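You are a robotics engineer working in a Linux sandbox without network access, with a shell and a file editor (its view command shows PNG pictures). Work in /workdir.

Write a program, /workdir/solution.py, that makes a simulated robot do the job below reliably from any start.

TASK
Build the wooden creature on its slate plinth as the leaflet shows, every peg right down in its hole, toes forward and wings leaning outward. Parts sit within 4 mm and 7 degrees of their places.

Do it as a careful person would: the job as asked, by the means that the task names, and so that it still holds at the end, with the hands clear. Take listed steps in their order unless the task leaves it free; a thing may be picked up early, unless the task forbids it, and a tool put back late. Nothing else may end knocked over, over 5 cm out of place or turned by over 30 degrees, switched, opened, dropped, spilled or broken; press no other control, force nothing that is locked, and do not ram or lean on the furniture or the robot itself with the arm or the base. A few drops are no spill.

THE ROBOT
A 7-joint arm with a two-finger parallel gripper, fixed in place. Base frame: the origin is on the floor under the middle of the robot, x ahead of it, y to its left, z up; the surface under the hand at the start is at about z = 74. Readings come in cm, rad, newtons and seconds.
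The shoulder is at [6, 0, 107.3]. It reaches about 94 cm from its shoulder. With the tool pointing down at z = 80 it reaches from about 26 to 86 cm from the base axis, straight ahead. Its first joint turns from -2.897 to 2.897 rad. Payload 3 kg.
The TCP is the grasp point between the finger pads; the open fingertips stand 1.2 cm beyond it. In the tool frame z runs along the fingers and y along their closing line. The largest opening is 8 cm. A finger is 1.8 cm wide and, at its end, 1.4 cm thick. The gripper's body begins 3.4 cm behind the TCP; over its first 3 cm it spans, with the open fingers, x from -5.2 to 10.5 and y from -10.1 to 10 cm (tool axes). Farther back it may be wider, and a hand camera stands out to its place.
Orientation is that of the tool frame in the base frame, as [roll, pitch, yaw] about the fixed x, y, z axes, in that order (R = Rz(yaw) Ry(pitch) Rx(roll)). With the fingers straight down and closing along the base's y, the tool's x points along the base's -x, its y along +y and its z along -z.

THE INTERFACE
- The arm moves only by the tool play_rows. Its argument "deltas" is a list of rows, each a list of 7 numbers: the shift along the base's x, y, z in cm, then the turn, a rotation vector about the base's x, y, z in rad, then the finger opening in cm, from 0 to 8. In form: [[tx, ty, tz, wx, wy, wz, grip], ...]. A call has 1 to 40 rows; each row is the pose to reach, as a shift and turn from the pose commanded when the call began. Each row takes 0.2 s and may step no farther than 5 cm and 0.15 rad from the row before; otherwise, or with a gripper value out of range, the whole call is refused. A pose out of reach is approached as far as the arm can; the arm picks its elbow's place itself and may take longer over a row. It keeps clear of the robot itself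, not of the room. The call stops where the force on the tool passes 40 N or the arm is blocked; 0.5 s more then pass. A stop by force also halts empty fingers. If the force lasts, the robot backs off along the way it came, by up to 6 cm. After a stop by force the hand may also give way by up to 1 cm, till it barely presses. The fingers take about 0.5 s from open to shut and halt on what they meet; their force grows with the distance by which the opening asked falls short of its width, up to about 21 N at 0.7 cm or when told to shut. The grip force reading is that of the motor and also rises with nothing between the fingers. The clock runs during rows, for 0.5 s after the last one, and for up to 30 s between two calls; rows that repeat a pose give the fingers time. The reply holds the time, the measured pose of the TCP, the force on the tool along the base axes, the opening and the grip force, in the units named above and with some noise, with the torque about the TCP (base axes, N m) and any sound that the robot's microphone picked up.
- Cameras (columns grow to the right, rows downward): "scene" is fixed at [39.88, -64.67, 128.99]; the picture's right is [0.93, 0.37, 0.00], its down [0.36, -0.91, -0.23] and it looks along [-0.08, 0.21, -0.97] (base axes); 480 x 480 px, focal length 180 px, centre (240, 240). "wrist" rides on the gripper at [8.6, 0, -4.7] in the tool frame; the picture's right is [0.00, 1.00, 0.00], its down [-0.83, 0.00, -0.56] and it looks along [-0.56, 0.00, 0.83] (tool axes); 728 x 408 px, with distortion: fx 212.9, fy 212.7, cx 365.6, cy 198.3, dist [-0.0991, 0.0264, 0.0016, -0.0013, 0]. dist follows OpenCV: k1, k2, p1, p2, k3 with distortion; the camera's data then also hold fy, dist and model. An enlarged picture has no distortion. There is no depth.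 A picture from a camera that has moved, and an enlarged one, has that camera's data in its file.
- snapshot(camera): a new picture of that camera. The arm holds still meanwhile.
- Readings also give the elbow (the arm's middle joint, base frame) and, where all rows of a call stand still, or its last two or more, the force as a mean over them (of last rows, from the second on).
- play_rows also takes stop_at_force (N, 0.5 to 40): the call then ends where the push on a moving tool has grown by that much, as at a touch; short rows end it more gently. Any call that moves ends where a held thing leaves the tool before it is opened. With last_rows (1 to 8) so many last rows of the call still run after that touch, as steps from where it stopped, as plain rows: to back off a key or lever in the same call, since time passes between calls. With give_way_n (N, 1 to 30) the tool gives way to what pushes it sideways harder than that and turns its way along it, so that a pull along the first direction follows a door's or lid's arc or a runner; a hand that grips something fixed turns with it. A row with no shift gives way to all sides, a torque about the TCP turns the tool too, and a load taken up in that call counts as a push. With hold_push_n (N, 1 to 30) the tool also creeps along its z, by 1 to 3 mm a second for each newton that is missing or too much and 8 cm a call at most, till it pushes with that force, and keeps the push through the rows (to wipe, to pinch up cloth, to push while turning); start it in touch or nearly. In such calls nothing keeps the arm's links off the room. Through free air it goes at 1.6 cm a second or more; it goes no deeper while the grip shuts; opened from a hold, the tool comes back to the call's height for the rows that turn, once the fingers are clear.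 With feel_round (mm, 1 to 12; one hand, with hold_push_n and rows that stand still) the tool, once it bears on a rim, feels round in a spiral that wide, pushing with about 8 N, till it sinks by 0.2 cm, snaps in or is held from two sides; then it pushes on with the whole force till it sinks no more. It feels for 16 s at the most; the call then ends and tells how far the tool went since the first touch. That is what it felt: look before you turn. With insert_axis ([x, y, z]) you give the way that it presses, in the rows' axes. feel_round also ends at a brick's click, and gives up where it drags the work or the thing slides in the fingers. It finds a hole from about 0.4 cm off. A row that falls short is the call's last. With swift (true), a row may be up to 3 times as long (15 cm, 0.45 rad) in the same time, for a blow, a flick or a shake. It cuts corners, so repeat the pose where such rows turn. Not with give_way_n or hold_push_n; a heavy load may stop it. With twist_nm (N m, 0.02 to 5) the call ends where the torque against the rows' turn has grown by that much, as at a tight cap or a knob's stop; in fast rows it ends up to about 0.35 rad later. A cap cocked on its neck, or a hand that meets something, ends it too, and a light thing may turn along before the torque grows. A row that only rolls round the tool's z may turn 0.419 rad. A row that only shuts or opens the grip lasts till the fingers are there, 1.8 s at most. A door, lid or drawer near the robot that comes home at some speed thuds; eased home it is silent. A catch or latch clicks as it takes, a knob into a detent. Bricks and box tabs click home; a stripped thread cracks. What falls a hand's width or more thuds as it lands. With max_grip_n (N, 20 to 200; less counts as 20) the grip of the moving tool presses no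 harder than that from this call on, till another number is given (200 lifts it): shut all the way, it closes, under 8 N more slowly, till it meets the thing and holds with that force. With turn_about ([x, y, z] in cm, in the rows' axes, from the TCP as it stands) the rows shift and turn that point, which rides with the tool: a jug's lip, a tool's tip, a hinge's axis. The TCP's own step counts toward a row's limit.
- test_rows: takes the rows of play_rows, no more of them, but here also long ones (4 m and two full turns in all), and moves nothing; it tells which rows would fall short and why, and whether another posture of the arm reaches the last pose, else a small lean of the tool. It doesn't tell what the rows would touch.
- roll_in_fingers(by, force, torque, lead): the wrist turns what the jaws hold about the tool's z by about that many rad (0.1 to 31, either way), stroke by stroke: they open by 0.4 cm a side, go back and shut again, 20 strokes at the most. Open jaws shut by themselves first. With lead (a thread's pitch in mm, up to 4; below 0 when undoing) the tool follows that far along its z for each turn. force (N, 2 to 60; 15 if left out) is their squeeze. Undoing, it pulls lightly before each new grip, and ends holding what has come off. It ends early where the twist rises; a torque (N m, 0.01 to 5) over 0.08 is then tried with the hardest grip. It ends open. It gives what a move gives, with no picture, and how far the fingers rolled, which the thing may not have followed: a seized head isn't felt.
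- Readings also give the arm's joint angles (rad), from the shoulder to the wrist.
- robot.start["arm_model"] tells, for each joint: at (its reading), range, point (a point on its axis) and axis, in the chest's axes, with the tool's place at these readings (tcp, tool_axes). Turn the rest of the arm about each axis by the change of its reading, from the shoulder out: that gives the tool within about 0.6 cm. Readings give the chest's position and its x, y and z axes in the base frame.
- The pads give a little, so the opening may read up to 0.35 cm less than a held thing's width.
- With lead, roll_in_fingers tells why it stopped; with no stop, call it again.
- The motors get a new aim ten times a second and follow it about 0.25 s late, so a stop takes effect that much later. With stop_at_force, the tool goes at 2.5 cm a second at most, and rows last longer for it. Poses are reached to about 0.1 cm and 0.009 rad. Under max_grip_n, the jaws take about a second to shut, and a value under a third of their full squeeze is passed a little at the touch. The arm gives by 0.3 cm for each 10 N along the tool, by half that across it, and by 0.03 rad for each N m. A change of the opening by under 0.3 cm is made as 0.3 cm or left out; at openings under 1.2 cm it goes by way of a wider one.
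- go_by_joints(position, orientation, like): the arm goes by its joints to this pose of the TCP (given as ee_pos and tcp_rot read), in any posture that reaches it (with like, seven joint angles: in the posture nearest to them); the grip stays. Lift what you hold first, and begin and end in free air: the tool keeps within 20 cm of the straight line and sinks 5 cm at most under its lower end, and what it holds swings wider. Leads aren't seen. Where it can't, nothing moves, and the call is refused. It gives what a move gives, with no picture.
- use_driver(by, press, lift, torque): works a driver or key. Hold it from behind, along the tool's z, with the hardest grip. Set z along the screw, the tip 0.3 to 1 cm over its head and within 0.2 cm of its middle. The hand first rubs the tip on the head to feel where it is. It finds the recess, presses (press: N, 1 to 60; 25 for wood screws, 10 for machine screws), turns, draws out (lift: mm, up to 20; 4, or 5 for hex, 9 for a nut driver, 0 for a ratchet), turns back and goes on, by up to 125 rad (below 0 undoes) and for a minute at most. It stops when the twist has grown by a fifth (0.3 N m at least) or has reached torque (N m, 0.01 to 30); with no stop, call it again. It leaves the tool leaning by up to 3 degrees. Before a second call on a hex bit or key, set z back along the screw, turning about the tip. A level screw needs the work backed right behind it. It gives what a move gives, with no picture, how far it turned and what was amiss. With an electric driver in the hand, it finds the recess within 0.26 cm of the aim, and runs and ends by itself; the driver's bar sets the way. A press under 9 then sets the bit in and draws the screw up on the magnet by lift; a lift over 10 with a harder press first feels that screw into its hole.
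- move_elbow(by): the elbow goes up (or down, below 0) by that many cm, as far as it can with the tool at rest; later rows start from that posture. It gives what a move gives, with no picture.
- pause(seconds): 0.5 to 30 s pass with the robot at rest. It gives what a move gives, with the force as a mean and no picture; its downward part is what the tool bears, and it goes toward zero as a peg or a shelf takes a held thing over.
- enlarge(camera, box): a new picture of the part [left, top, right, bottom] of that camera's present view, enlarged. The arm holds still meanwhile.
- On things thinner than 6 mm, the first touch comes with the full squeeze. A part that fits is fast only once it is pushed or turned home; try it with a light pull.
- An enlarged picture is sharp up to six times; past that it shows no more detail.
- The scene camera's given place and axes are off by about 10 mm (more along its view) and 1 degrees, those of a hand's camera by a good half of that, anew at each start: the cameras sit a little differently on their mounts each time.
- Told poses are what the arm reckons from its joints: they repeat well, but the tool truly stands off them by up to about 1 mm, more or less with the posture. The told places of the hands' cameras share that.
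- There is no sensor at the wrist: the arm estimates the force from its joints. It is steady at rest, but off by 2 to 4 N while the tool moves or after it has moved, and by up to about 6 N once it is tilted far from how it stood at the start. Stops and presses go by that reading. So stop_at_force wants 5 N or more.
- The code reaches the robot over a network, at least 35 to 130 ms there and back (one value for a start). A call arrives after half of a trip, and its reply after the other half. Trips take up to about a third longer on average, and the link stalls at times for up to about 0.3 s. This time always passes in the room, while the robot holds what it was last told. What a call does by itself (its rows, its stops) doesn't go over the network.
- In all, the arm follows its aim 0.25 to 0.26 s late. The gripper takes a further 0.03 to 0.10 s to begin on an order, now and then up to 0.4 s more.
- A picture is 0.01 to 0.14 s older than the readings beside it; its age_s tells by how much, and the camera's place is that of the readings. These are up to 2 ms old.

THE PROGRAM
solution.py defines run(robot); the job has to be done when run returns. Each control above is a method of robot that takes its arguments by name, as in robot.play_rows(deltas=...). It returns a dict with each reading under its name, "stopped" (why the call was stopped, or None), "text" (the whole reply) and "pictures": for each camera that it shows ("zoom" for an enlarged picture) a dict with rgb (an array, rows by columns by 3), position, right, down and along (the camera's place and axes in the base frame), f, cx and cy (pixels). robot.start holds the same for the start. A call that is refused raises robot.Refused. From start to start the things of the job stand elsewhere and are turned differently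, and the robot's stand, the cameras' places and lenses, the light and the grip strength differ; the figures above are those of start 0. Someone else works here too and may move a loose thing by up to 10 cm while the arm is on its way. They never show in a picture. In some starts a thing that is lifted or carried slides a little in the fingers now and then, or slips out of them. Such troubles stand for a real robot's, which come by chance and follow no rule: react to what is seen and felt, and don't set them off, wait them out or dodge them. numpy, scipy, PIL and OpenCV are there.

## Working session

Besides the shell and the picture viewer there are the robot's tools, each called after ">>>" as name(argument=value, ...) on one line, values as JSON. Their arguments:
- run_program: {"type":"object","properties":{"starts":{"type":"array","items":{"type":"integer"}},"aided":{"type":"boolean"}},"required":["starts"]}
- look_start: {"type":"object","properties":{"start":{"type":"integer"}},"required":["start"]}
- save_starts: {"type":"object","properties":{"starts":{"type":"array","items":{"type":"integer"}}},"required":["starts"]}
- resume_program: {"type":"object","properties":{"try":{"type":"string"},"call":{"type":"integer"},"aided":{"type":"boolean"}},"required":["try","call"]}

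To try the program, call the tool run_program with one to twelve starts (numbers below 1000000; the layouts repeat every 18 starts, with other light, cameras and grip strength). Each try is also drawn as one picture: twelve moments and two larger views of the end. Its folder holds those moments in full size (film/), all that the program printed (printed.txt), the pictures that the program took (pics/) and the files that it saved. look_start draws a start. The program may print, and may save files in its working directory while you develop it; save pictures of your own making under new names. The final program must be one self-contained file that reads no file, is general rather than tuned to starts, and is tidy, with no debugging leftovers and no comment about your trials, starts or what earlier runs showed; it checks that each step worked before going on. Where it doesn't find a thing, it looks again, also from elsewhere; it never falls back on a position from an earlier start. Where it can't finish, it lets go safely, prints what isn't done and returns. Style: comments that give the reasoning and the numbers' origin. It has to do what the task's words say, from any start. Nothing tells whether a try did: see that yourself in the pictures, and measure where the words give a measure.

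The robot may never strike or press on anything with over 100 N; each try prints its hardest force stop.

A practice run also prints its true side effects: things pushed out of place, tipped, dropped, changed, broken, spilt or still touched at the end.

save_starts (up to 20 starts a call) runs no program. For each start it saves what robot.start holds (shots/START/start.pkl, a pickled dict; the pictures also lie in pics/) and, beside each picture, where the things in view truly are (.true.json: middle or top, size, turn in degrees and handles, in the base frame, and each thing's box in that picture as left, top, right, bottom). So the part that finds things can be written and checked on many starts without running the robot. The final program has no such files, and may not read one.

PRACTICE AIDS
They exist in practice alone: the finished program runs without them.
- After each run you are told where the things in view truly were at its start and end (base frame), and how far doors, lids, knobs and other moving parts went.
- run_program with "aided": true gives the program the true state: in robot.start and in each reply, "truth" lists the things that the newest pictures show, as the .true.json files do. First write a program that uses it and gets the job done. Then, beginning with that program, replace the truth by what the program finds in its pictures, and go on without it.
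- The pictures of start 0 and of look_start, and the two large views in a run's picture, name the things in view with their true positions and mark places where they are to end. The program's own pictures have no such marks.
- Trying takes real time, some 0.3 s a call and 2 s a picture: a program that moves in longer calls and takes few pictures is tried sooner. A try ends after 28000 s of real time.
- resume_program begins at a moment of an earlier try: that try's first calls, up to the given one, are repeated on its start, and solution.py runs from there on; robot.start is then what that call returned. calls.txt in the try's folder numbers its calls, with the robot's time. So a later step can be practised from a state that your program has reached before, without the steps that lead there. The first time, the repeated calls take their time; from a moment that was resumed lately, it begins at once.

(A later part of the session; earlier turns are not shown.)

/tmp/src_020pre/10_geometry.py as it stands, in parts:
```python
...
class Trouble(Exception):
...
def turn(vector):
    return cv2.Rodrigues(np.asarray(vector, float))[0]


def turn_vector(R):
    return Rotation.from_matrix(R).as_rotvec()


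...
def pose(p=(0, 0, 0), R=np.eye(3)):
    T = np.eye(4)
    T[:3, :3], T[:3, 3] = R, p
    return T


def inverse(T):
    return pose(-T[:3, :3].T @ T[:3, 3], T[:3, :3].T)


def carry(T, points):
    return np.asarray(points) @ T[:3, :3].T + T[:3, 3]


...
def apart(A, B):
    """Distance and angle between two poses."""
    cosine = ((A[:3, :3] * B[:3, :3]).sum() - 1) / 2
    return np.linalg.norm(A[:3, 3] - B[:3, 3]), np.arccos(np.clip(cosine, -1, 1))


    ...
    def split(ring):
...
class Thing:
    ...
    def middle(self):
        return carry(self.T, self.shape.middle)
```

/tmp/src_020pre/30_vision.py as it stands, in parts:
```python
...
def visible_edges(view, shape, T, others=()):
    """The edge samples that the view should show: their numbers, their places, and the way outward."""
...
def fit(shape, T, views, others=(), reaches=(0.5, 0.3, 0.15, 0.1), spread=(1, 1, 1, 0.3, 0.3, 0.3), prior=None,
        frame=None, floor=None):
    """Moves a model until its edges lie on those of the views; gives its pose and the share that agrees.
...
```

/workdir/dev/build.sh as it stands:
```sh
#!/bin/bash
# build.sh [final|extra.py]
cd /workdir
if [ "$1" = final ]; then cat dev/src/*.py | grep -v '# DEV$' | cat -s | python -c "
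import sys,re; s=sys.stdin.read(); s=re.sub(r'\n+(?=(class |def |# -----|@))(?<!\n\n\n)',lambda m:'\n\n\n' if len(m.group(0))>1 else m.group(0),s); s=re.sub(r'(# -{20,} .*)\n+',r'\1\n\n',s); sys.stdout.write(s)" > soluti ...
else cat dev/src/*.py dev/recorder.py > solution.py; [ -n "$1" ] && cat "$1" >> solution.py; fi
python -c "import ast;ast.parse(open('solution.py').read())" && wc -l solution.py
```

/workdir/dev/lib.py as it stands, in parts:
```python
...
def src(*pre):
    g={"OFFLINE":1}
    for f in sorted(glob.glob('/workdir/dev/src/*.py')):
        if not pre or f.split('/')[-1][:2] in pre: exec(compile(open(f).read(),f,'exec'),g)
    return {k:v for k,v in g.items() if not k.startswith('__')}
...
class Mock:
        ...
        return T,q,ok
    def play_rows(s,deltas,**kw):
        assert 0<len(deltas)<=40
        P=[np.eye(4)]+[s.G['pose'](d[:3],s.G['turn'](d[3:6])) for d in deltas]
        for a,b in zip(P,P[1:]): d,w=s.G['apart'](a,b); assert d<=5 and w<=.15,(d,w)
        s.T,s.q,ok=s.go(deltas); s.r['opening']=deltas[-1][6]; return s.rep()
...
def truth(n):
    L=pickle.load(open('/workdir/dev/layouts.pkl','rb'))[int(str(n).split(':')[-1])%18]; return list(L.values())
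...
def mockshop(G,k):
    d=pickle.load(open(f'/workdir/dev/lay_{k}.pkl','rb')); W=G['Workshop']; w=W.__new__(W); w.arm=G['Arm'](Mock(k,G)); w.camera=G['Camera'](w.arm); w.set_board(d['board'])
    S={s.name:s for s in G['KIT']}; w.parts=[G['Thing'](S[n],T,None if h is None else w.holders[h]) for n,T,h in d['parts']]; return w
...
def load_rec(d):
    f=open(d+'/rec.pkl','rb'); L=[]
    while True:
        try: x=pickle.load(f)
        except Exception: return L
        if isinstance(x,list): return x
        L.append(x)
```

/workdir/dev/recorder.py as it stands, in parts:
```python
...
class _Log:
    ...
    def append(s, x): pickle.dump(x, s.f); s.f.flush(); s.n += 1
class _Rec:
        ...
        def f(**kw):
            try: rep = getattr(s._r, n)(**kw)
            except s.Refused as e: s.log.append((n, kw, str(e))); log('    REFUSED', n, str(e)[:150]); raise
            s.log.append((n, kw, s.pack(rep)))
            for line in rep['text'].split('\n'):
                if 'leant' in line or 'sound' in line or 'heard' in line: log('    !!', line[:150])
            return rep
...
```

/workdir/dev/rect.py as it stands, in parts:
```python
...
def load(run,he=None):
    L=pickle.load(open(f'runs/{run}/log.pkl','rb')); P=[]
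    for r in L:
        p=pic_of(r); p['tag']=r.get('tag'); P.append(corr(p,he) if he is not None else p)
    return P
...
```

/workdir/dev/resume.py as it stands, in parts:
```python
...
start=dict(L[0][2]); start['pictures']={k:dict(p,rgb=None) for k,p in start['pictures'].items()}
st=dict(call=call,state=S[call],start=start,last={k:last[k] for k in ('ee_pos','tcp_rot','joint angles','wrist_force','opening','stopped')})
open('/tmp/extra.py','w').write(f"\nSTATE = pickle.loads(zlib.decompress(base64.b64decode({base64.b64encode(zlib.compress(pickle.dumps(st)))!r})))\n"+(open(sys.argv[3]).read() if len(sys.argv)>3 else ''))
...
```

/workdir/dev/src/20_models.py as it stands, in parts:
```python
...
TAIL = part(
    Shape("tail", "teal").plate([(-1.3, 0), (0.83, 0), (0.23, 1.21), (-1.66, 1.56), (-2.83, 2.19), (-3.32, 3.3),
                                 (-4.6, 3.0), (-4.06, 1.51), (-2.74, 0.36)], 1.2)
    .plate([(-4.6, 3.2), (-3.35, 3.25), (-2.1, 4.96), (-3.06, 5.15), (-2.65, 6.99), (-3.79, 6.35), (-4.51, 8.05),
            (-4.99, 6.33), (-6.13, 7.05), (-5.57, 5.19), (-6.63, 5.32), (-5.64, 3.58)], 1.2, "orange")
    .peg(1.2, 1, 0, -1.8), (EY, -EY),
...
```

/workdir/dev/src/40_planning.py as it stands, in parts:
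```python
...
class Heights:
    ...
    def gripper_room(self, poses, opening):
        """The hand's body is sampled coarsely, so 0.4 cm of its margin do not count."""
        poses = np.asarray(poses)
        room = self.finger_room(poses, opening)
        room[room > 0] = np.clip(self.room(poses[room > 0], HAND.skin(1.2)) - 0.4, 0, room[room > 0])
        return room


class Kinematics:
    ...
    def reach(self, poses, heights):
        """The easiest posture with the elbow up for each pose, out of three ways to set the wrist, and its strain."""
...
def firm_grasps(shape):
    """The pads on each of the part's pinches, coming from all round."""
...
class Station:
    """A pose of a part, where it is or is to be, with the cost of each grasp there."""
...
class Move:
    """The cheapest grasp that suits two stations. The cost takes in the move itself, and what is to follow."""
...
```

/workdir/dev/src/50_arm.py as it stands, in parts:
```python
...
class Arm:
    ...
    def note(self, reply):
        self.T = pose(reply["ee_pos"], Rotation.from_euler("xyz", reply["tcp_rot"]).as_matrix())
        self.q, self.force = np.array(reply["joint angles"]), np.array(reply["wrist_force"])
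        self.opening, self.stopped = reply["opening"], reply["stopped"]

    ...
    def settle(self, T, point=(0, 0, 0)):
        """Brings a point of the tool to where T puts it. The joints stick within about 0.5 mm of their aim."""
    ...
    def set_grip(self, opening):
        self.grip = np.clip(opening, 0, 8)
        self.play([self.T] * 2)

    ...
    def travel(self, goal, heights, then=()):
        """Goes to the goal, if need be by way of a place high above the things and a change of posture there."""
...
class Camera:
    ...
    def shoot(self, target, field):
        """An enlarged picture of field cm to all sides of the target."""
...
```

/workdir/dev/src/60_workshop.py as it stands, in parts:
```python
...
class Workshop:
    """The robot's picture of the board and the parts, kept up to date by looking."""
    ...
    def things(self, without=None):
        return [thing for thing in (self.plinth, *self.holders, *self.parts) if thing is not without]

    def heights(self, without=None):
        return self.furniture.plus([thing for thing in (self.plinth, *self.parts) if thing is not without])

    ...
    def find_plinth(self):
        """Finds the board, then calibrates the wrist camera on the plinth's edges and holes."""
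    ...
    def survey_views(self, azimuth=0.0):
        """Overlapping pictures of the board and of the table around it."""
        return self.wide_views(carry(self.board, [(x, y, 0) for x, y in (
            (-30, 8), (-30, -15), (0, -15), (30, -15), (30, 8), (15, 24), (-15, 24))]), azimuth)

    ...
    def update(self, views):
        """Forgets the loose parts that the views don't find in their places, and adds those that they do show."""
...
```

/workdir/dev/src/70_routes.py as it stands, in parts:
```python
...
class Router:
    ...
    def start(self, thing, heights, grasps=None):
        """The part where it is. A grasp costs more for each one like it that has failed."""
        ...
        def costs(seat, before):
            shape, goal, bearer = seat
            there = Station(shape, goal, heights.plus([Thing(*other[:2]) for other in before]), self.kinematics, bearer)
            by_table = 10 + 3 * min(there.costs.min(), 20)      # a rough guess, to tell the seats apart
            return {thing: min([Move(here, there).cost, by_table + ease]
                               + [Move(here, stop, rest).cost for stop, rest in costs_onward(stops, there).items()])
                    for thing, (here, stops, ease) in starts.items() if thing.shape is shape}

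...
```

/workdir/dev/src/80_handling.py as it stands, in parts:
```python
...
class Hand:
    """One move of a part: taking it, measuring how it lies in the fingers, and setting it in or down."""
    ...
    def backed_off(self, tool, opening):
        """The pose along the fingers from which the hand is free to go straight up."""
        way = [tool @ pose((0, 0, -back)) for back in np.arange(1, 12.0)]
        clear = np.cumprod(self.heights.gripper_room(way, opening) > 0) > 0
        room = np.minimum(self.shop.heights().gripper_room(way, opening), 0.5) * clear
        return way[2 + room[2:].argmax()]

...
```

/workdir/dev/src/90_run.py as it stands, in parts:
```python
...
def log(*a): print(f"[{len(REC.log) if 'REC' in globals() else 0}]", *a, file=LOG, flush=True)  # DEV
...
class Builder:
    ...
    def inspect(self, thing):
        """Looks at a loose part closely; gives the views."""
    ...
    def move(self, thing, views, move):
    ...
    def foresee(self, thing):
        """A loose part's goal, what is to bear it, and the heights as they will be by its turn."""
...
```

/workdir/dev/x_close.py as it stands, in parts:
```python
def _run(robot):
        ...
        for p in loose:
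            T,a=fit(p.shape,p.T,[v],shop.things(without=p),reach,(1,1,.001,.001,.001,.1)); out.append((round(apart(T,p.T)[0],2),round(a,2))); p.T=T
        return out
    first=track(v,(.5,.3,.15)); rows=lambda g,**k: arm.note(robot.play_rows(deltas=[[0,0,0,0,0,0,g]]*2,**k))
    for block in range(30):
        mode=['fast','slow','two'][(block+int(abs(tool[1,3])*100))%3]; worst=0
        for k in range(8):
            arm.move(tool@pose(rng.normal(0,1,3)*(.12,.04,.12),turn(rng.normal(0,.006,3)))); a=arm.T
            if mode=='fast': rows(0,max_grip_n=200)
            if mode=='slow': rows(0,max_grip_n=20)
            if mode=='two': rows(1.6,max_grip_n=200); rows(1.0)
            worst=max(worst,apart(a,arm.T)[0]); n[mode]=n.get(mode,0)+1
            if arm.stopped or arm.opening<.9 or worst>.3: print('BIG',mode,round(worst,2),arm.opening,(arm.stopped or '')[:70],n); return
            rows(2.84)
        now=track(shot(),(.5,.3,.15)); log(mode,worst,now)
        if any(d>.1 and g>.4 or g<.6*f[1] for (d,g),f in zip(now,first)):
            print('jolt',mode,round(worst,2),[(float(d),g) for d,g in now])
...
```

```bash
cd /workdir/dev; cat > j1.py <<'E'
from lib import *
G=src('10'); globals().update(G)
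for d in sorted(glob.glob('/workdir/runs/029_*')):
    L=load_rec(d); P=lambda r: pose(r['ee_pos'],Rotation.from_euler('xyz',r['tcp_rot']).as_matrix())
    rows=[(k,kw,r) for k,(n,kw,r) in enumerate(L) if n=='play_rows' and not isinstance(r,str)]
    cl=[i for i,(k,kw,r) in enumerate(rows) if 'max_grip_n' in kw]
    T0=P(rows[cl[0]-1][2]); print(d[-12:])
    for i in cl:
        a=rows[i-1][2]; j=i+1 if rows[i][1]['deltas'][0][6]==1.6 and i+1<len(rows) else i; b=rows[j][2]; A,B=P(a),P(b); D=inverse(A)@B
        F=A[:3,:3].T@(np.array(b['wrist_force'])-a['wrist_force']); M=A[:3,:3].T@(np.array(b['ft_torque'])-a['ft_torque'])
        if np.linalg.norm(D[:3,3])>.1 or b['stopped'] or np.linalg.norm(F)>6: print('  ',cl.index(i),'at',(inverse(T0)@A)[:3,3].round(2),'moved',D[:3,3].round(2),turn_vector(D[:3,:3]).round(3),'F',F.round(0),'M',M.round(1),b['opening'],(b['stopped'] or '')[50:170], [l[:80] for l in b['text'].split('\n') if 'sound' in l or 'heard' in l])
E
python j1.py | head -120; python - <<'E'
import sys; sys.path.insert(0,'/workdir/dev')
from lib import *
for t in truth(3):
    if 'tail' in t['name'] or 'wing' in t['name']: print(t)
E
```

```text
/029_start11
   4 at [-0.17 -0.11 -0.03] moved [ 0.09  0.03 -0.06] [-0.007 -0.    -0.005] F [ 2.  1. -1.] M [-0.1  0.  -0. ] 1.2  []
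   36 at [-0.07 -0.08  0.04] moved [ 0.11  0.08 -0.05] [-0.003  0.003  0.002] F [ 1.  2. -0.] M [-0.1  0.1 -0. ] 1.2  []
   58 at [-0.13  0.03 -0.03] moved [-0.21  0.08 -0.25] [-0.007 -0.004  0.003] F [-3.  1. -2.] M [-0.1 -0.3  0.2] 1.2  []
/029_start13
   2 at [-0.11 -0.14 -0.01] moved [-0.05  0.1  -0.06] [-0.003  0.001  0.005] F [ 1.  1. -2.] M [-0.2 -0.3  0.2] 1.2  []
   5 at [-0.13 -0.03 -0.11] moved [-0.57  0.1  -0.27] [ 0.    -0.002  0.003] F [-8.  1. -3.] M [-0.  -0.2  0.2] 1.12  []
/029_start14
   1 at [-0.14 -0.09  0.38] moved [ 0.06  0.05 -0.09] [-0.011 -0.002  0.002] F [1. 1. 1.] M [-0.2  0.2  0.1] 1.2  []
   7 at [ 0.05 -0.06 -0.12] moved [-0.09  0.07 -0.04] [0.    0.003 0.004] F [-1.  2. -0.] M [-0.1 -0.2 -0. ] 1.2  []
   16 at [ 0.08  0.01 -0.06] moved [ 0.01 -0.03  0.03] [-0.001  0.003 -0.001] F [2. 0. 1.] M [-0.  -0.2  0. ] 2.19  limit at 40 N (the readings are from after the stop); the commanded pose is now the measured one []
/029_start15
   1 at [ 0.18  0.21 -0.03] moved [ 0.03 -0.03  0.05] [ 0.002  0.004 -0.001] F [ 0. -0. -2.] M [ 0.1 -0.  -0.1] 1.2  limit at 40 N (the readings are from after the stop); the commanded pose is now the measured one []
/029_start17
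   12 at [-0.21  0.   -0.1 ] moved [ 0.   -0.12  0.01] [ 0.002 -0.     0.004] F [ 1. -1. -1.] M [0.1 0.1 0.2] 1.22  []
   13 at [-0.04 -0.09  0.03] moved [ 0.14  0.   -0.02] [ 0.001 -0.     0.003] F [ 0.  0. -2.] M [0.  0.  0.1] 1.19  []
   15 at [ 0.16 -0.02 -0.1 ] moved [ 0.01 -0.09  0.05] [ 0.005  0.001 -0.002] F [-0. -2.  1.] M [0.1 0.1 0. ] 1.19  []
   16 at [-0.23 -0.03 -0.15] moved [ 0.06 -0.02 -0.08] [ 0.001 -0.002  0.004] F [ 1. -0. -0.] M [-0.  -0.   0.1] 1.19  []
   22 at [-0.13 -0.08 -0.02] moved [ 0.09  0.03 -0.06] [-0.     0.002 -0.005] F [ 0. -1.  0.] M [-0.1  0.1 -0. ] 1.19  []
   28 at [-0.15 -0.16  0.13] moved [0.1  0.07 0.  ] [-0.002 -0.     0.003] F [ 0.  1. -1.] M [-0.1 -0.   0. ] 1.19  []
   35 at [ 0.01 -0.14  0.08] moved [ 0.03  0.06 -0.08] [-0.001 -0.003  0.002] F [ 1.  1. -0.] M [-0.1 -0.1  0.1] 1.22  []
   37 at [ 0.07 -0.16 -0.01] moved [-0.01  0.05 -0.14] [-0.001  0.002  0.002] F [ 0. -1. -2.] M [-0.1  0.1  0. ] 1.19  limit at 40 N (the readings are from after the stop); the commanded pose is now the measured one []
s/029_start2
   0 at [0. 0. 0.] moved [-0.04 -0.14  0.11] [ 0.008  0.    -0.006] F [-1.  0.  0.] M [ 0.3  0.2 -0. ] 1.2  []
   21 at [ 0.08 -0.17  0.09] moved [ 0.05  0.07 -0.06] [-0.005 -0.001  0.   ] F [ 1. -1.  1.] M [-0.2 -0.1 -0. ] 1.2  []
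   41 at [ 0.23 -0.12  0.09] moved [ 0.01  0.02 -0.12] [0. 0. 0.] F [ 0. -0.  0.] M [-0.   0.   0.1] 1.2  []
   43 at [-0.2  -0.19  0.05] moved [ 0.08 -0.05 -0.05] [-0.002 -0.     0.002] F [-0.  0.  0.] M [-0.   0.   0.1] 1.2  []
   54 at [ 0.06 -0.21 -0.  ] moved [-0.02  0.   -0.1 ] [0. 0. 0.] F [-0. -1.  0.] M [-0.1 -0.  -0. ] 1.2  []
   58 at [-0.01 -0.21 -0.14] moved [ 0.06 -0.02  0.09] [ 0.001  0.005 -0.   ] F [ 3. -1. -1.] M [-0.1  0.2 -0. ] 1.2  []
   59 at [ 0.07 -0.11 -0.14] moved [ 0.1  -0.08 -0.03] [0.006 0.    0.   ] F [ 2. -3. -3.] M [ 0.3 -0.   0.2] 1.2  []
   64 at [ 0.01 -0.08  0.02] moved [-0.01 -0.14  0.01] [0.009 0.004 0.002] F [ 0. -4. -0.] M [ 0.3 -0.  -0.2] 1.2  []
   65 at [-0.09  0.06 -0.08] moved [-0.01 -0.2   0.07] [ 0.01   0.002 -0.006] F [-1. -5. -2.] M [ 0.3 -0.1 -0.2] 1.22  []
   66 at [-0.19  0.02  0.17] moved [ 0.03 -0.16  0.06] [ 0.005 -0.007 -0.007] F [ 1. -7. -3.] M [ 0.1 -0.  -0.2] 1.2  []
   67 at [-0.06  0.08 -0.01] moved [-0.06 -0.21  0.06] [ 0.013 -0.001 -0.003] F [ 1. -6. -1.] M [ 0.2 -0.1 -0.2] 1.22  []
   68 at [-0.12  0.1   0.04] moved [ 0.02 -0.24  0.05] [ 0.006 -0.003 -0.005] F [ 0. -5.  0.] M [ 0.4  0.  -0.1] 1.22  []
   69 at [-0.13  0.23 -0.14] moved [-0.02 -0.36  0.1 ] [ 0.011  0.    -0.002] F [ 0. -9. -2.] M [ 0.2  0.1 -0.2] 1.24  []
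s/029_start3
   9 at [-0.39  0.02 -0.12] moved [0.12 0.03 0.08] [-0.     0.    -0.001] F [0. 1. 0.] M [ 0.1 -0.1 -0. ] 1.21  []
   12 at [-0.42  0.11 -0.01] moved [ 0.09 -0.09 -0.01] [ 0.    -0.002  0.001] F [ 1. -1. -0.] M [-0.1 -0.1  0. ] 1.21  []
   16 at [-0.34 -0.02 -0.05] moved [ 0.04  0.12 -0.08] [-0.004  0.002  0.002] F [-1.  1. -2.] M [-0.1  0.   0. ] 1.21  []
   33 at [-0.23  0.01 -0.03] moved [-0.05  0.06 -0.14] [-0.005  0.     0.002] F [0. 2. 1.] M [-0.1 -0.1 -0.1] 1.21  limit at 40 N (the readings are from after the stop); the commanded pose is now the measured one []
s/029_start5
   4 at [-0.04  0.11 -0.03] moved [ 0.08 -0.08 -0.01] [-0.    -0.    -0.001] F [-0. -0.  1.] M [-0.1  0.1 -0. ] 1.22  []
   6 at [-0.03  0.06 -0.12] moved [0.07 0.01 0.09] [ 0.006  0.004 -0.005] F [ 2. -1. -0.] M [-0.1  0.  -0.1] 1.22  []
   17 at [-0.08  0.03  0.23] moved [-0.03  0.02 -0.1 ] [ 0.    -0.     0.002] F [0. 0. 0.] M [ 0.1 -0.2 -0. ] 1.22  []
   19 at [ 0.12  0.08 -0.03] moved [-0.38  0.02 -0.36] [-0.002 -0.002  0.   ] F [-6. -1. -7.] M [ 0.   0.  -0.1] 1.22  []
s/029_start7
   17 at [-0.13 -0.01 -0.24] moved [-0.04  0.02 -0.05] [ 0.003  0.    -0.001] F [ 0. -3. -0.] M [ 0.1 -0.2 -0. ] 1.19  limit at 40 N (the readings are from after the stop); the commanded pose is now the measured one []
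s/029_start9
   0 at [0. 0. 0.] moved [-0.09  0.09 -0.04] [-0.003  0.004  0.005] F [-3.  2. -1.] M [-0.2  0.1 -0.1] 1.2  []
   12 at [0.15 0.21 0.24] moved [ 0.07 -0.1   0.02] [-0.003 -0.002 -0.003] F [-0. -1. -2.] M [-0.1  0.3 -0. ] 1.2  []
   13 at [0.17 0.2  0.26] moved [-0.07 -0.02  0.1 ] [-0.    -0.002 -0.005] F [ 2. -2. -0.] M [ 0.2 -0.1  0. ] 1.2  []
   16 at [0.24 0.09 0.31] moved [ 0.09  0.06 -0.02] [ 0.003  0.002 -0.   ] F [ 0. -0. -0.] M [ 0.  -0.1 -0.1] 1.2  []
   29 at [0.11 0.02 0.14] moved [ 0.06  0.08 -0.03] [-0.005  0.003  0.01 ] F [ 1.  1. -0.] M [-0.2  0.2 -0.2] 1.2  []
   31 at [-0.06  0.16  0.14] moved [-0.12  0.02 -0.11] [-0.004 -0.002  0.003] F [-2.  2. -2.] M [-0.1 -0.2  0.2] 1.2  []
   32 at [0.03 0.26 0.27] moved [ 0.03 -0.08  0.08] [ 0.003 -0.005  0.   ] F [ 0.  0. -0.] M [ 0.2 -0.  -0.1] 1.2  []
   38 at [-0.16  0.09  0.16] moved [-0.07  0.07 -0.09] [-0.006 -0.001  0.005] F [-1.  2. -2.] M [-0.1 -0.   0.2] 1.2  []
   42 at [0.13 0.06 0.32] moved [-0.02  0.05 -0.09] [-0.004  0.006  0.   ] F [ 1. -1. -2.] M [-0.2  0.1 -0. ] 1.2  []
   58 at [0.31 0.12 0.31] moved [-0.05  0.04 -0.11] [ 0.    -0.002  0.002] F [ 2. -0. -3.] M [ 0.2 -0.1 -0.2] 1.2  []
   63 at [ 0.18 -0.02  0.13] moved [ 0.01  0.17 -0.09] [-0.004  0.007 -0.003] F [ 2.  2. -1.] M [-0.1 -0.1 -0.1] 1.2  []
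   64 at [0.17 0.14 0.06] moved [-0.28 -0.17 -0.25] [0.009 0.004 0.003] F [-4. -6. -7.] M [ 0.5  0.2 -0. ] 1.24  limit at 129 N (the readings are from after the stop); the commanded pose is now the measured one []
{'name': 'plumed tail', 'centre': [75.0, -8.8, 79.7], 'size': [7.4, 1.2, 10.1], 'yaw': -90.0, 'tilt': 1, 'foot_top_z': [74.6, 84.8]}
{'name': 'left wing', 'centre': [76.0, -2.6, 74.9], 'size': [6.8, 2.8, 9.7], 'yaw': -138.0, 'tilt': 77, 'foot_top_z': [72.4, 77.3]}
{'name': 'right wing', 'centre': [64.1, 34.8, 75.7], 'size': [6.8, 2.8, 9.7], 'yaw': 0.0, 'tilt': 96, 'foot_top_z': [73.7, 77.6]}
```

```bash
cd /workdir/dev; cat > j2.py <<'E'
from lib import *
G=src('10'); globals().update(G)
for d in sorted(glob.glob('/workdir/runs/029_*')):
    L=load_rec(d); P=lambda r: pose(r['ee_pos'],Rotation.from_euler('xyz',r['tcp_rot']).as_matrix())
    rows=[(k,kw,r) for k,(n,kw,r) in enumerate(L) if n=='play_rows' and not isinstance(r,str)]
    cl=[i for i,(k,kw,r) in enumerate(rows) if 'max_grip_n' in kw]
    t=next(t for t in truth(d.split('start')[1]) if 'tail' in t['name'])
    T0=P(rows[cl[0]-1][2]); print(d[-12:],t['yaw'],t['centre'],T0[:3,3].round(2),T0[:3,0].round(2), 'last:',rows[-1][2]['text'][:0])
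E
python j2.py; cat /workdir/runs/029_start13/*.txt | tail -30 | cut -c1-250; ls /workdir/runs/029_start13
```

```text
/029_start11 -90.0 [75.0, -18.8, 79.7] [ 75.03 -19.81  81.69] [ 0.01  1.   -0.01] last: 
/029_start13 -90.0 [75.0, -13.8, 79.7] [ 75.06 -15.17  81.61] [-0.  1. -0.] last: 
/029_start14 -90.0 [75.0, -8.8, 79.7] [ 75.08 -10.04  81.91] [ 0.01  1.   -0.  ] last: 
/029_start15 -90.0 [75.0, -18.8, 79.7] [ 74.9 -20.2  81.8] [-0.01  1.    0.  ] last: 
/029_start17 -90.0 [75.0, -8.8, 79.7] [ 75.04 -10.06  81.69] [-0.    1.   -0.01] last: 
s/029_start2 -90.0 [75.0, -3.8, 79.7] [75.1  -5.81 82.  ] [ 0.01  1.   -0.01] last: 
s/029_start3 -90.0 [75.0, -8.8, 79.7] [ 74.95 -10.05  81.66] [-0.  1. -0.] last: 
s/029_start5 -90.0 [75.0, -13.8, 79.7] [ 74.98 -15.04  81.61] [ 0.01  1.   -0.02] last: 
s/029_start7 -90.0 [75.0, -23.8, 79.7] [ 75.03 -25.02  81.49] [-0.01  1.   -0.01] last: 
s/029_start9 -90.0 [75.0, -13.8, 79.7] [ 74.84 -15.2   81.85] [-0.02  1.   -0.  ] last: 
75 84.8 s play_rows
76 85.7 s play_rows
77 85.8 s enlarge
78 86.7 s play_rows
79 87.9 s play_rows
80 89.2 s play_rows
81 90.0 s play_rows
82 91.3 s play_rows
83 92.7 s play_rows
84 93.5 s play_rows
85 94.7 s play_rows
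86 95.9 s play_rows
87 96.8 s play_rows
88 98.0 s play_rows
89 99.0 s play_rows
90 99.8 s play_rows
91 101.0 s play_rows
92 102.2 s play_rows
93 103.1 s play_rows
94 104.3 s play_rows
[10]     elbow [0.22 0.22 0.03] [0.02 0.  ] 
[51]     elbow [-0.29 -0.29 -0.03] [0.03 0.  ] 
[55]     elbow [-0.22 -0.22 -0.  ] [0.02 0.  ] 
[59]     elbow [-0.2  -0.2  -0.01] [0.04 0.  ] 
[65]     elbow [-0.19 -0.19  0.  ] [0.07 0.  ] 
[66] inspect tail 3 [('tail', 0.85)]
[66]   moved by ([0.01, 0.03, 0.09], [0.005, -0.003, -0.005]) [ 75.03 -13.85  79.65]
[70]     elbow [-0.45 -0.31 -0.  ] [0.07 0.  ] 
BIG fast 0.64 1.12  {'fast': 6}
wall 132 cpu 13 MB 250
calls.txt
film
film.png
log.txt
pics
printed.txt
rec.pkl
solution.py
```

```bash
cd /workdir/dev; cat > tp.py <<'E'
from lib import *
G=src(); globals().update(G)
for k in (0,1,2,3,4,5,6,7,8,9,12,13,14,15,16,17):
    w=mockshop(G,k); B=Builder(w); R=B.router
    t=next(p for p in w.parts if p.shape is TAIL); goal,bearer,later=B.foresee(t); g=firm_grasps(TAIL)
    here=R.start(t,later); there=Station(TAIL,goal,later,R.kinematics,bearer); now=R.start(t,w.heights(without=t))
    print(k,t.middle.round(0),end=' ')
    for p in (0,1,2):
        sel=(g.dev_pinches==p)&(g.poses[:,2,2]<0); tools=t.T@g.poses[sel]; room=np.minimum.reduce([later.gripper_room(tools@pose((0,0,-b)),1.8) for b in (0,1.5,4)])
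        q,s=R.kinematics.reach(tools[room>0],later) if (room>0).any() else (0,np.array([np.inf]))
        print('| p',p,sel.sum(),'room',(room>0).sum(),'strain',s.min().round(1),'here',here.costs[sel].min().round(1),'now',now.costs[sel].min().round(1),'there',there.costs[sel].min().round(1),end='')
    print()
for p in range(4):
    sel=(g.dev_pinches==p)&(g.poses[:,2,2]<0.1); print(p,sorted({(int(round(np.degrees(np.arctan2(-T[0,2],-T[2,2])))),int(np.sign(T[1,1]))) for T in g.poses[sel]}))
E
OMP_NUM_THREADS=1 python tp.py
```

```text
0 [ 43. -63.  80.] | p 0 728 room 24 strain 1.6 here inf now 0.3 there 0.4| p 1 658 room 25 strain 1.6 here 1.1 now 0.3 there 0.4| p 2 442 room 26 strain inf here inf now 0.4 there 1.2
1 [75. -4. 80.] | p 0 728 room 97 strain 1.6 here 1.1 now 0.3 there 0.4| p 1 658 room 125 strain 1.6 here 1.2 now 0.4 there 0.4| p 2 442 room 140 strain 1.6 here inf now 0.5 there 1.2
2 [75. -4. 80.] | p 0 728 room 0 strain inf here inf now inf there 0.4| p 1 658 room 0 strain inf here inf now inf there 0.4| p 2 442 room 0 strain inf here inf now inf there 1.2
3 [75. -9. 80.] | p 0 728 room 55 strain 1.6 here 1.1 now 0.3 there 0.4| p 1 658 room 74 strain 1.6 here 1.1 now 0.3 there 0.4| p 2 442 room 77 strain 1.6 here inf now 0.4 there 1.2
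4 [ 75. -24.  80.] | p 0 728 room 85 strain 0.5 here 1.2 now 0.4 there 0.4| p 1 658 room 86 strain 1.6 here 1.8 now 0.6 there 0.4| p 2 442 room 38 strain inf here inf now 0.6 there 1.2
5 [ 75. -14.  80.] | p 0 728 room 27 strain 1.6 here inf now 0.3 there 0.4| p 1 658 room 46 strain 1.6 here inf now 0.3 there 0.4| p 2 442 room 48 strain inf here inf now 0.4 there 1.2
6 [ 75. -14.  80.] | p 0 728 room 101 strain 1.6 here inf now 0.3 there 0.4| p 1 658 room 113 strain 1.6 here inf now 0.4 there 0.4| p 2 442 room 138 strain inf here inf now 0.4 there 1.2
7 [ 75. -24.  80.] | p 0 728 room 60 strain 1.6 here inf now 0.4 there 0.4| p 1 658 room 81 strain 1.6 here 1.1 now 0.4 there 0.4| p 2 442 room 91 strain inf here inf now 0.5 there 1.2
8 [75. 11. 80.] | p 0 728 room 78 strain 1.5 here 1.2 now 0.4 there 0.4| p 1 658 room 77 strain 0.4 here 1.1 now 0.3 there 0.4| p 2 442 room 69 strain 1.6 here 1.2 now 0.4 there 1.2
9 [ 75. -14.  80.] | p 0 728 room 54 strain 1.6 here inf now 0.3 there 0.4| p 1 658 room 80 strain 1.6 here inf now 0.3 there 0.4| p 2 442 room 77 strain inf here inf now 0.4 there 1.2
12 [ 75. -19.  80.] | p 0 728 room 54 strain 1.6 here inf now 0.3 there 0.4| p 1 658 room 58 strain 1.6 here inf now 0.3 there 0.4| p 2 442 room 48 strain inf here inf now 0.5 there 1.2
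13 [ 75. -14.  80.] | p 0 728 room 0 strain inf here inf now inf there 0.4| p 1 658 room 4 strain 1.6 here inf now 0.4 there 0.4| p 2 442 room 11 strain inf here inf now 0.6 there 1.2
14 [75. -9. 80.] | p 0 728 room 0 strain inf here inf now inf there 0.4| p 1 658 room 0 strain inf here inf now inf there 0.4| p 2 442 room 0 strain inf here inf now inf there 1.2
15 [ 75. -19.  80.] | p 0 728 room 28 strain 1.6 here 1.2 now 0.4 there 0.4| p 1 658 room 56 strain 1.6 here inf now 0.4 there 0.4| p 2 442 room 69 strain inf here inf now 0.6 there 1.2
16 [ 40. -66.  80.] | p 0 728 room 80 strain 0.5 here 1.1 now 0.3 there 0.4| p 1 658 room 76 strain 1.6 here 1.1 now 0.3 there 0.4| p 2 442 room 97 strain inf here inf now 0.4 there 1.2
17 [75. -9. 80.] | p 0 728 room 0 strain inf here inf now inf there 0.4| p 1 658 room 1 strain inf here inf now inf there 0.4| p 2 442 room 6 strain 1.6 here inf now 0.7 there 1.2
0 [(30, -1), (30, 1), (38, -1), (38, 1), (45, -1), (45, 1), (53, -1), (53, 1), (60, -1), (60, 1), (68, -1), (68, 1), (75, -1), (75, 1), (82, -1), (82, 1), (90, -1), (90, 1)]
1 [(-90, -1), (-90, 1), (30, -1), (30, 1), (38, -1), (38, 1), (45, -1), (45, 1), (53, -1), (53, 1), (60, -1), (60, 1), (68, -1), (68, 1), (75, -1), (75, 1), (82, -1), (82, 1), (90, -1), (90, 1)]
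2 [(-90, -1), (-90, 1), (-83, -1), (-83, 1), (-75, -1), (-75, 1), (38, -1), (38, 1), (45, -1), (45, 1), (53, -1), (53, 1), (60, -1), (60, 1), (68, -1), (68, 1), (75, -1), (75, 1), (82, -1), (82, 1)]
3 [(-90, -1), (-90, 1), (-83, -1), (-83, 1), (-75, -1), (-75, 1), (-68, -1), (-68, 1), (-60, -1), (-60, 1), (-53, -1), (-53, 1), (-45, -1), (-45, 1), (-38, -1), (-38, 1), (-30, -1), (-30, 1), (-22, -1), (-22, 1), (-15, -1), (-15, 1), (-8, -1), (-8, 1), (0, -1), (0, 1), (7, -1), (7, 1), (15, -1), (15, 1), (23, -1), (23, 1), (30, -1), (30, 1), (38, -1), (38, 1), (45, -1), (45, 1), (53, -1), (53, 1), (60, -1), (60, 1), (68, -1), (68, 1), (75, -1), (75, 1), (82, -1), (82, 1)]
```

```bash
cd /workdir/dev; free -g | head -2; nproc; python - <<'E'
import pickle
K={}
for n in range(36):
    s=pickle.load(open(f'/workdir/shots/{n}/start.pkl','rb')); K[tuple(round(float(v),1) for v in s['pictures']['scene']['position'])+(round(s['pictures']['wrist']['f'],1),)]=n
print(len(K)); open('x_ids.py','w').write(f"IDS={K}\ndef start_id(robot): p=robot.start['pictures']; return IDS[tuple(round(float(v),1) for v in p['scene']['position'])+(round(p['wrist']['f'],1),)]\n")
E
cat > x_close2.py <<'E'
def _run(robot):
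    sid=start_id(robot); mode=MODES[sid]
    shop=Workshop(robot); b=Builder(shop); arm=shop.arm; shop.find_plinth(); shop.update(shop.survey_views())
    t=next(p for p in shop.parts if p.shape is mode[0]); rng=np.random.default_rng(sid); n=0; ev=[]; t0=time.time()
    rows=lambda g,**k: arm.note(robot.play_rows(deltas=[[0,0,0,0,0,0,g]]*2,**k))
    for attempt in range(4):
        views=b.inspect(t); H=shop.heights(without=t)
        here=b.router.start(t,H); here.costs+=99*(here.grasps.dev_pinches!=mode[1])+99*mode[2](here.grasps.poses); m=Move(here,here); h=Hand(shop,t,m); tool=t.T@pose(mode[3])@m.on_part
        if attempt==0: print(sid,m.dev,(pose(mode[3])@m.on_part)[:3,3].round(2))
        if m.cost>50: return
        op=m.width+1.6; arm.set_grip(op); arm.travel(h.backed_off(tool,op),shop.heights(),[tool]); arm.move(tool,.3,stop_at_force=7); arm.settle(tool)
        def shot(): return shop.camera.shoot(carry(arm.T,(0,0,8)),30)
        v=shot(); loose=[p for p in shop.things() if not p.takes and not p.into and p is not t]
        loose=sorted(loose,key=lambda p:-len(visible_edges(v,p.shape,p.T,shop.things(without=p))[0]))[:2]
        def track(v,reach):
            out=[]
            for p in loose:
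                T,a=fit(p.shape,p.T,[v],shop.things(without=p),reach,(1,1,.001,.001,.001,.1)); out.append((round(apart(T,p.T)[0],2),round(a,2))); p.T=T
            return out
        first=track(v,(.5,.3,.15)); big=False
        while n<N and not big:
            for k in range(8):
                arm.move(tool@pose(rng.normal(0,1,3)*(.1,.04,.1),turn(rng.normal(0,.006,3)))); a=arm.T; rows(0); n+=1; d=apart(a,arm.T)[0]
                big=bool(arm.stopped or arm.opening<m.width-.3 or d>.3)
                if big: ev.append(('BIG',n,round(float(d),2),(arm.stopped or '')[55:72]))
                rows(op)
                if big: break
            if not big:
                now=track(shot(),(.5,.3,.15)); log(n,now)
                if any(d>.1 and g>.4 or g<.6*f[1] and f[1]>.5 for (d,g),f in zip(now,first)):
                    ev.append(('jolt',n,max(float(d) for d,g in now))); big=any(d>.2 or g<.6*f[1] for (d,g),f in zip(now,first))
        if n>=N: break
        print(n,ev[-1:]); arm.move(h.backed_off(arm.T,op),.4,stop_at_force=10)
    print('closings',n,ev)
E
cat > x_m.py <<'E'
N=72
_no=lambda P:0
_A=(TAIL,0,_no,(0,0,0)); _B=(TAIL,1,_no,(0,0,0)); _C=(TAIL,3,_no,(-.2,0,1.3))
MODES={0:_A,1:_A,3:_A,4:_A,5:_B,6:_B,7:_B,8:_B,2:_C,13:_C,14:_C,17:_C}
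E
cat x_ids.py x_close2.py x_m.py > x_all.py; cd ..; dev/build.sh dev/x_all.py
```

```text
               total        used        free      shared  buff/cache   available
Mem:               3           0           3           0           0           3
2
36
2406 solution.py
```

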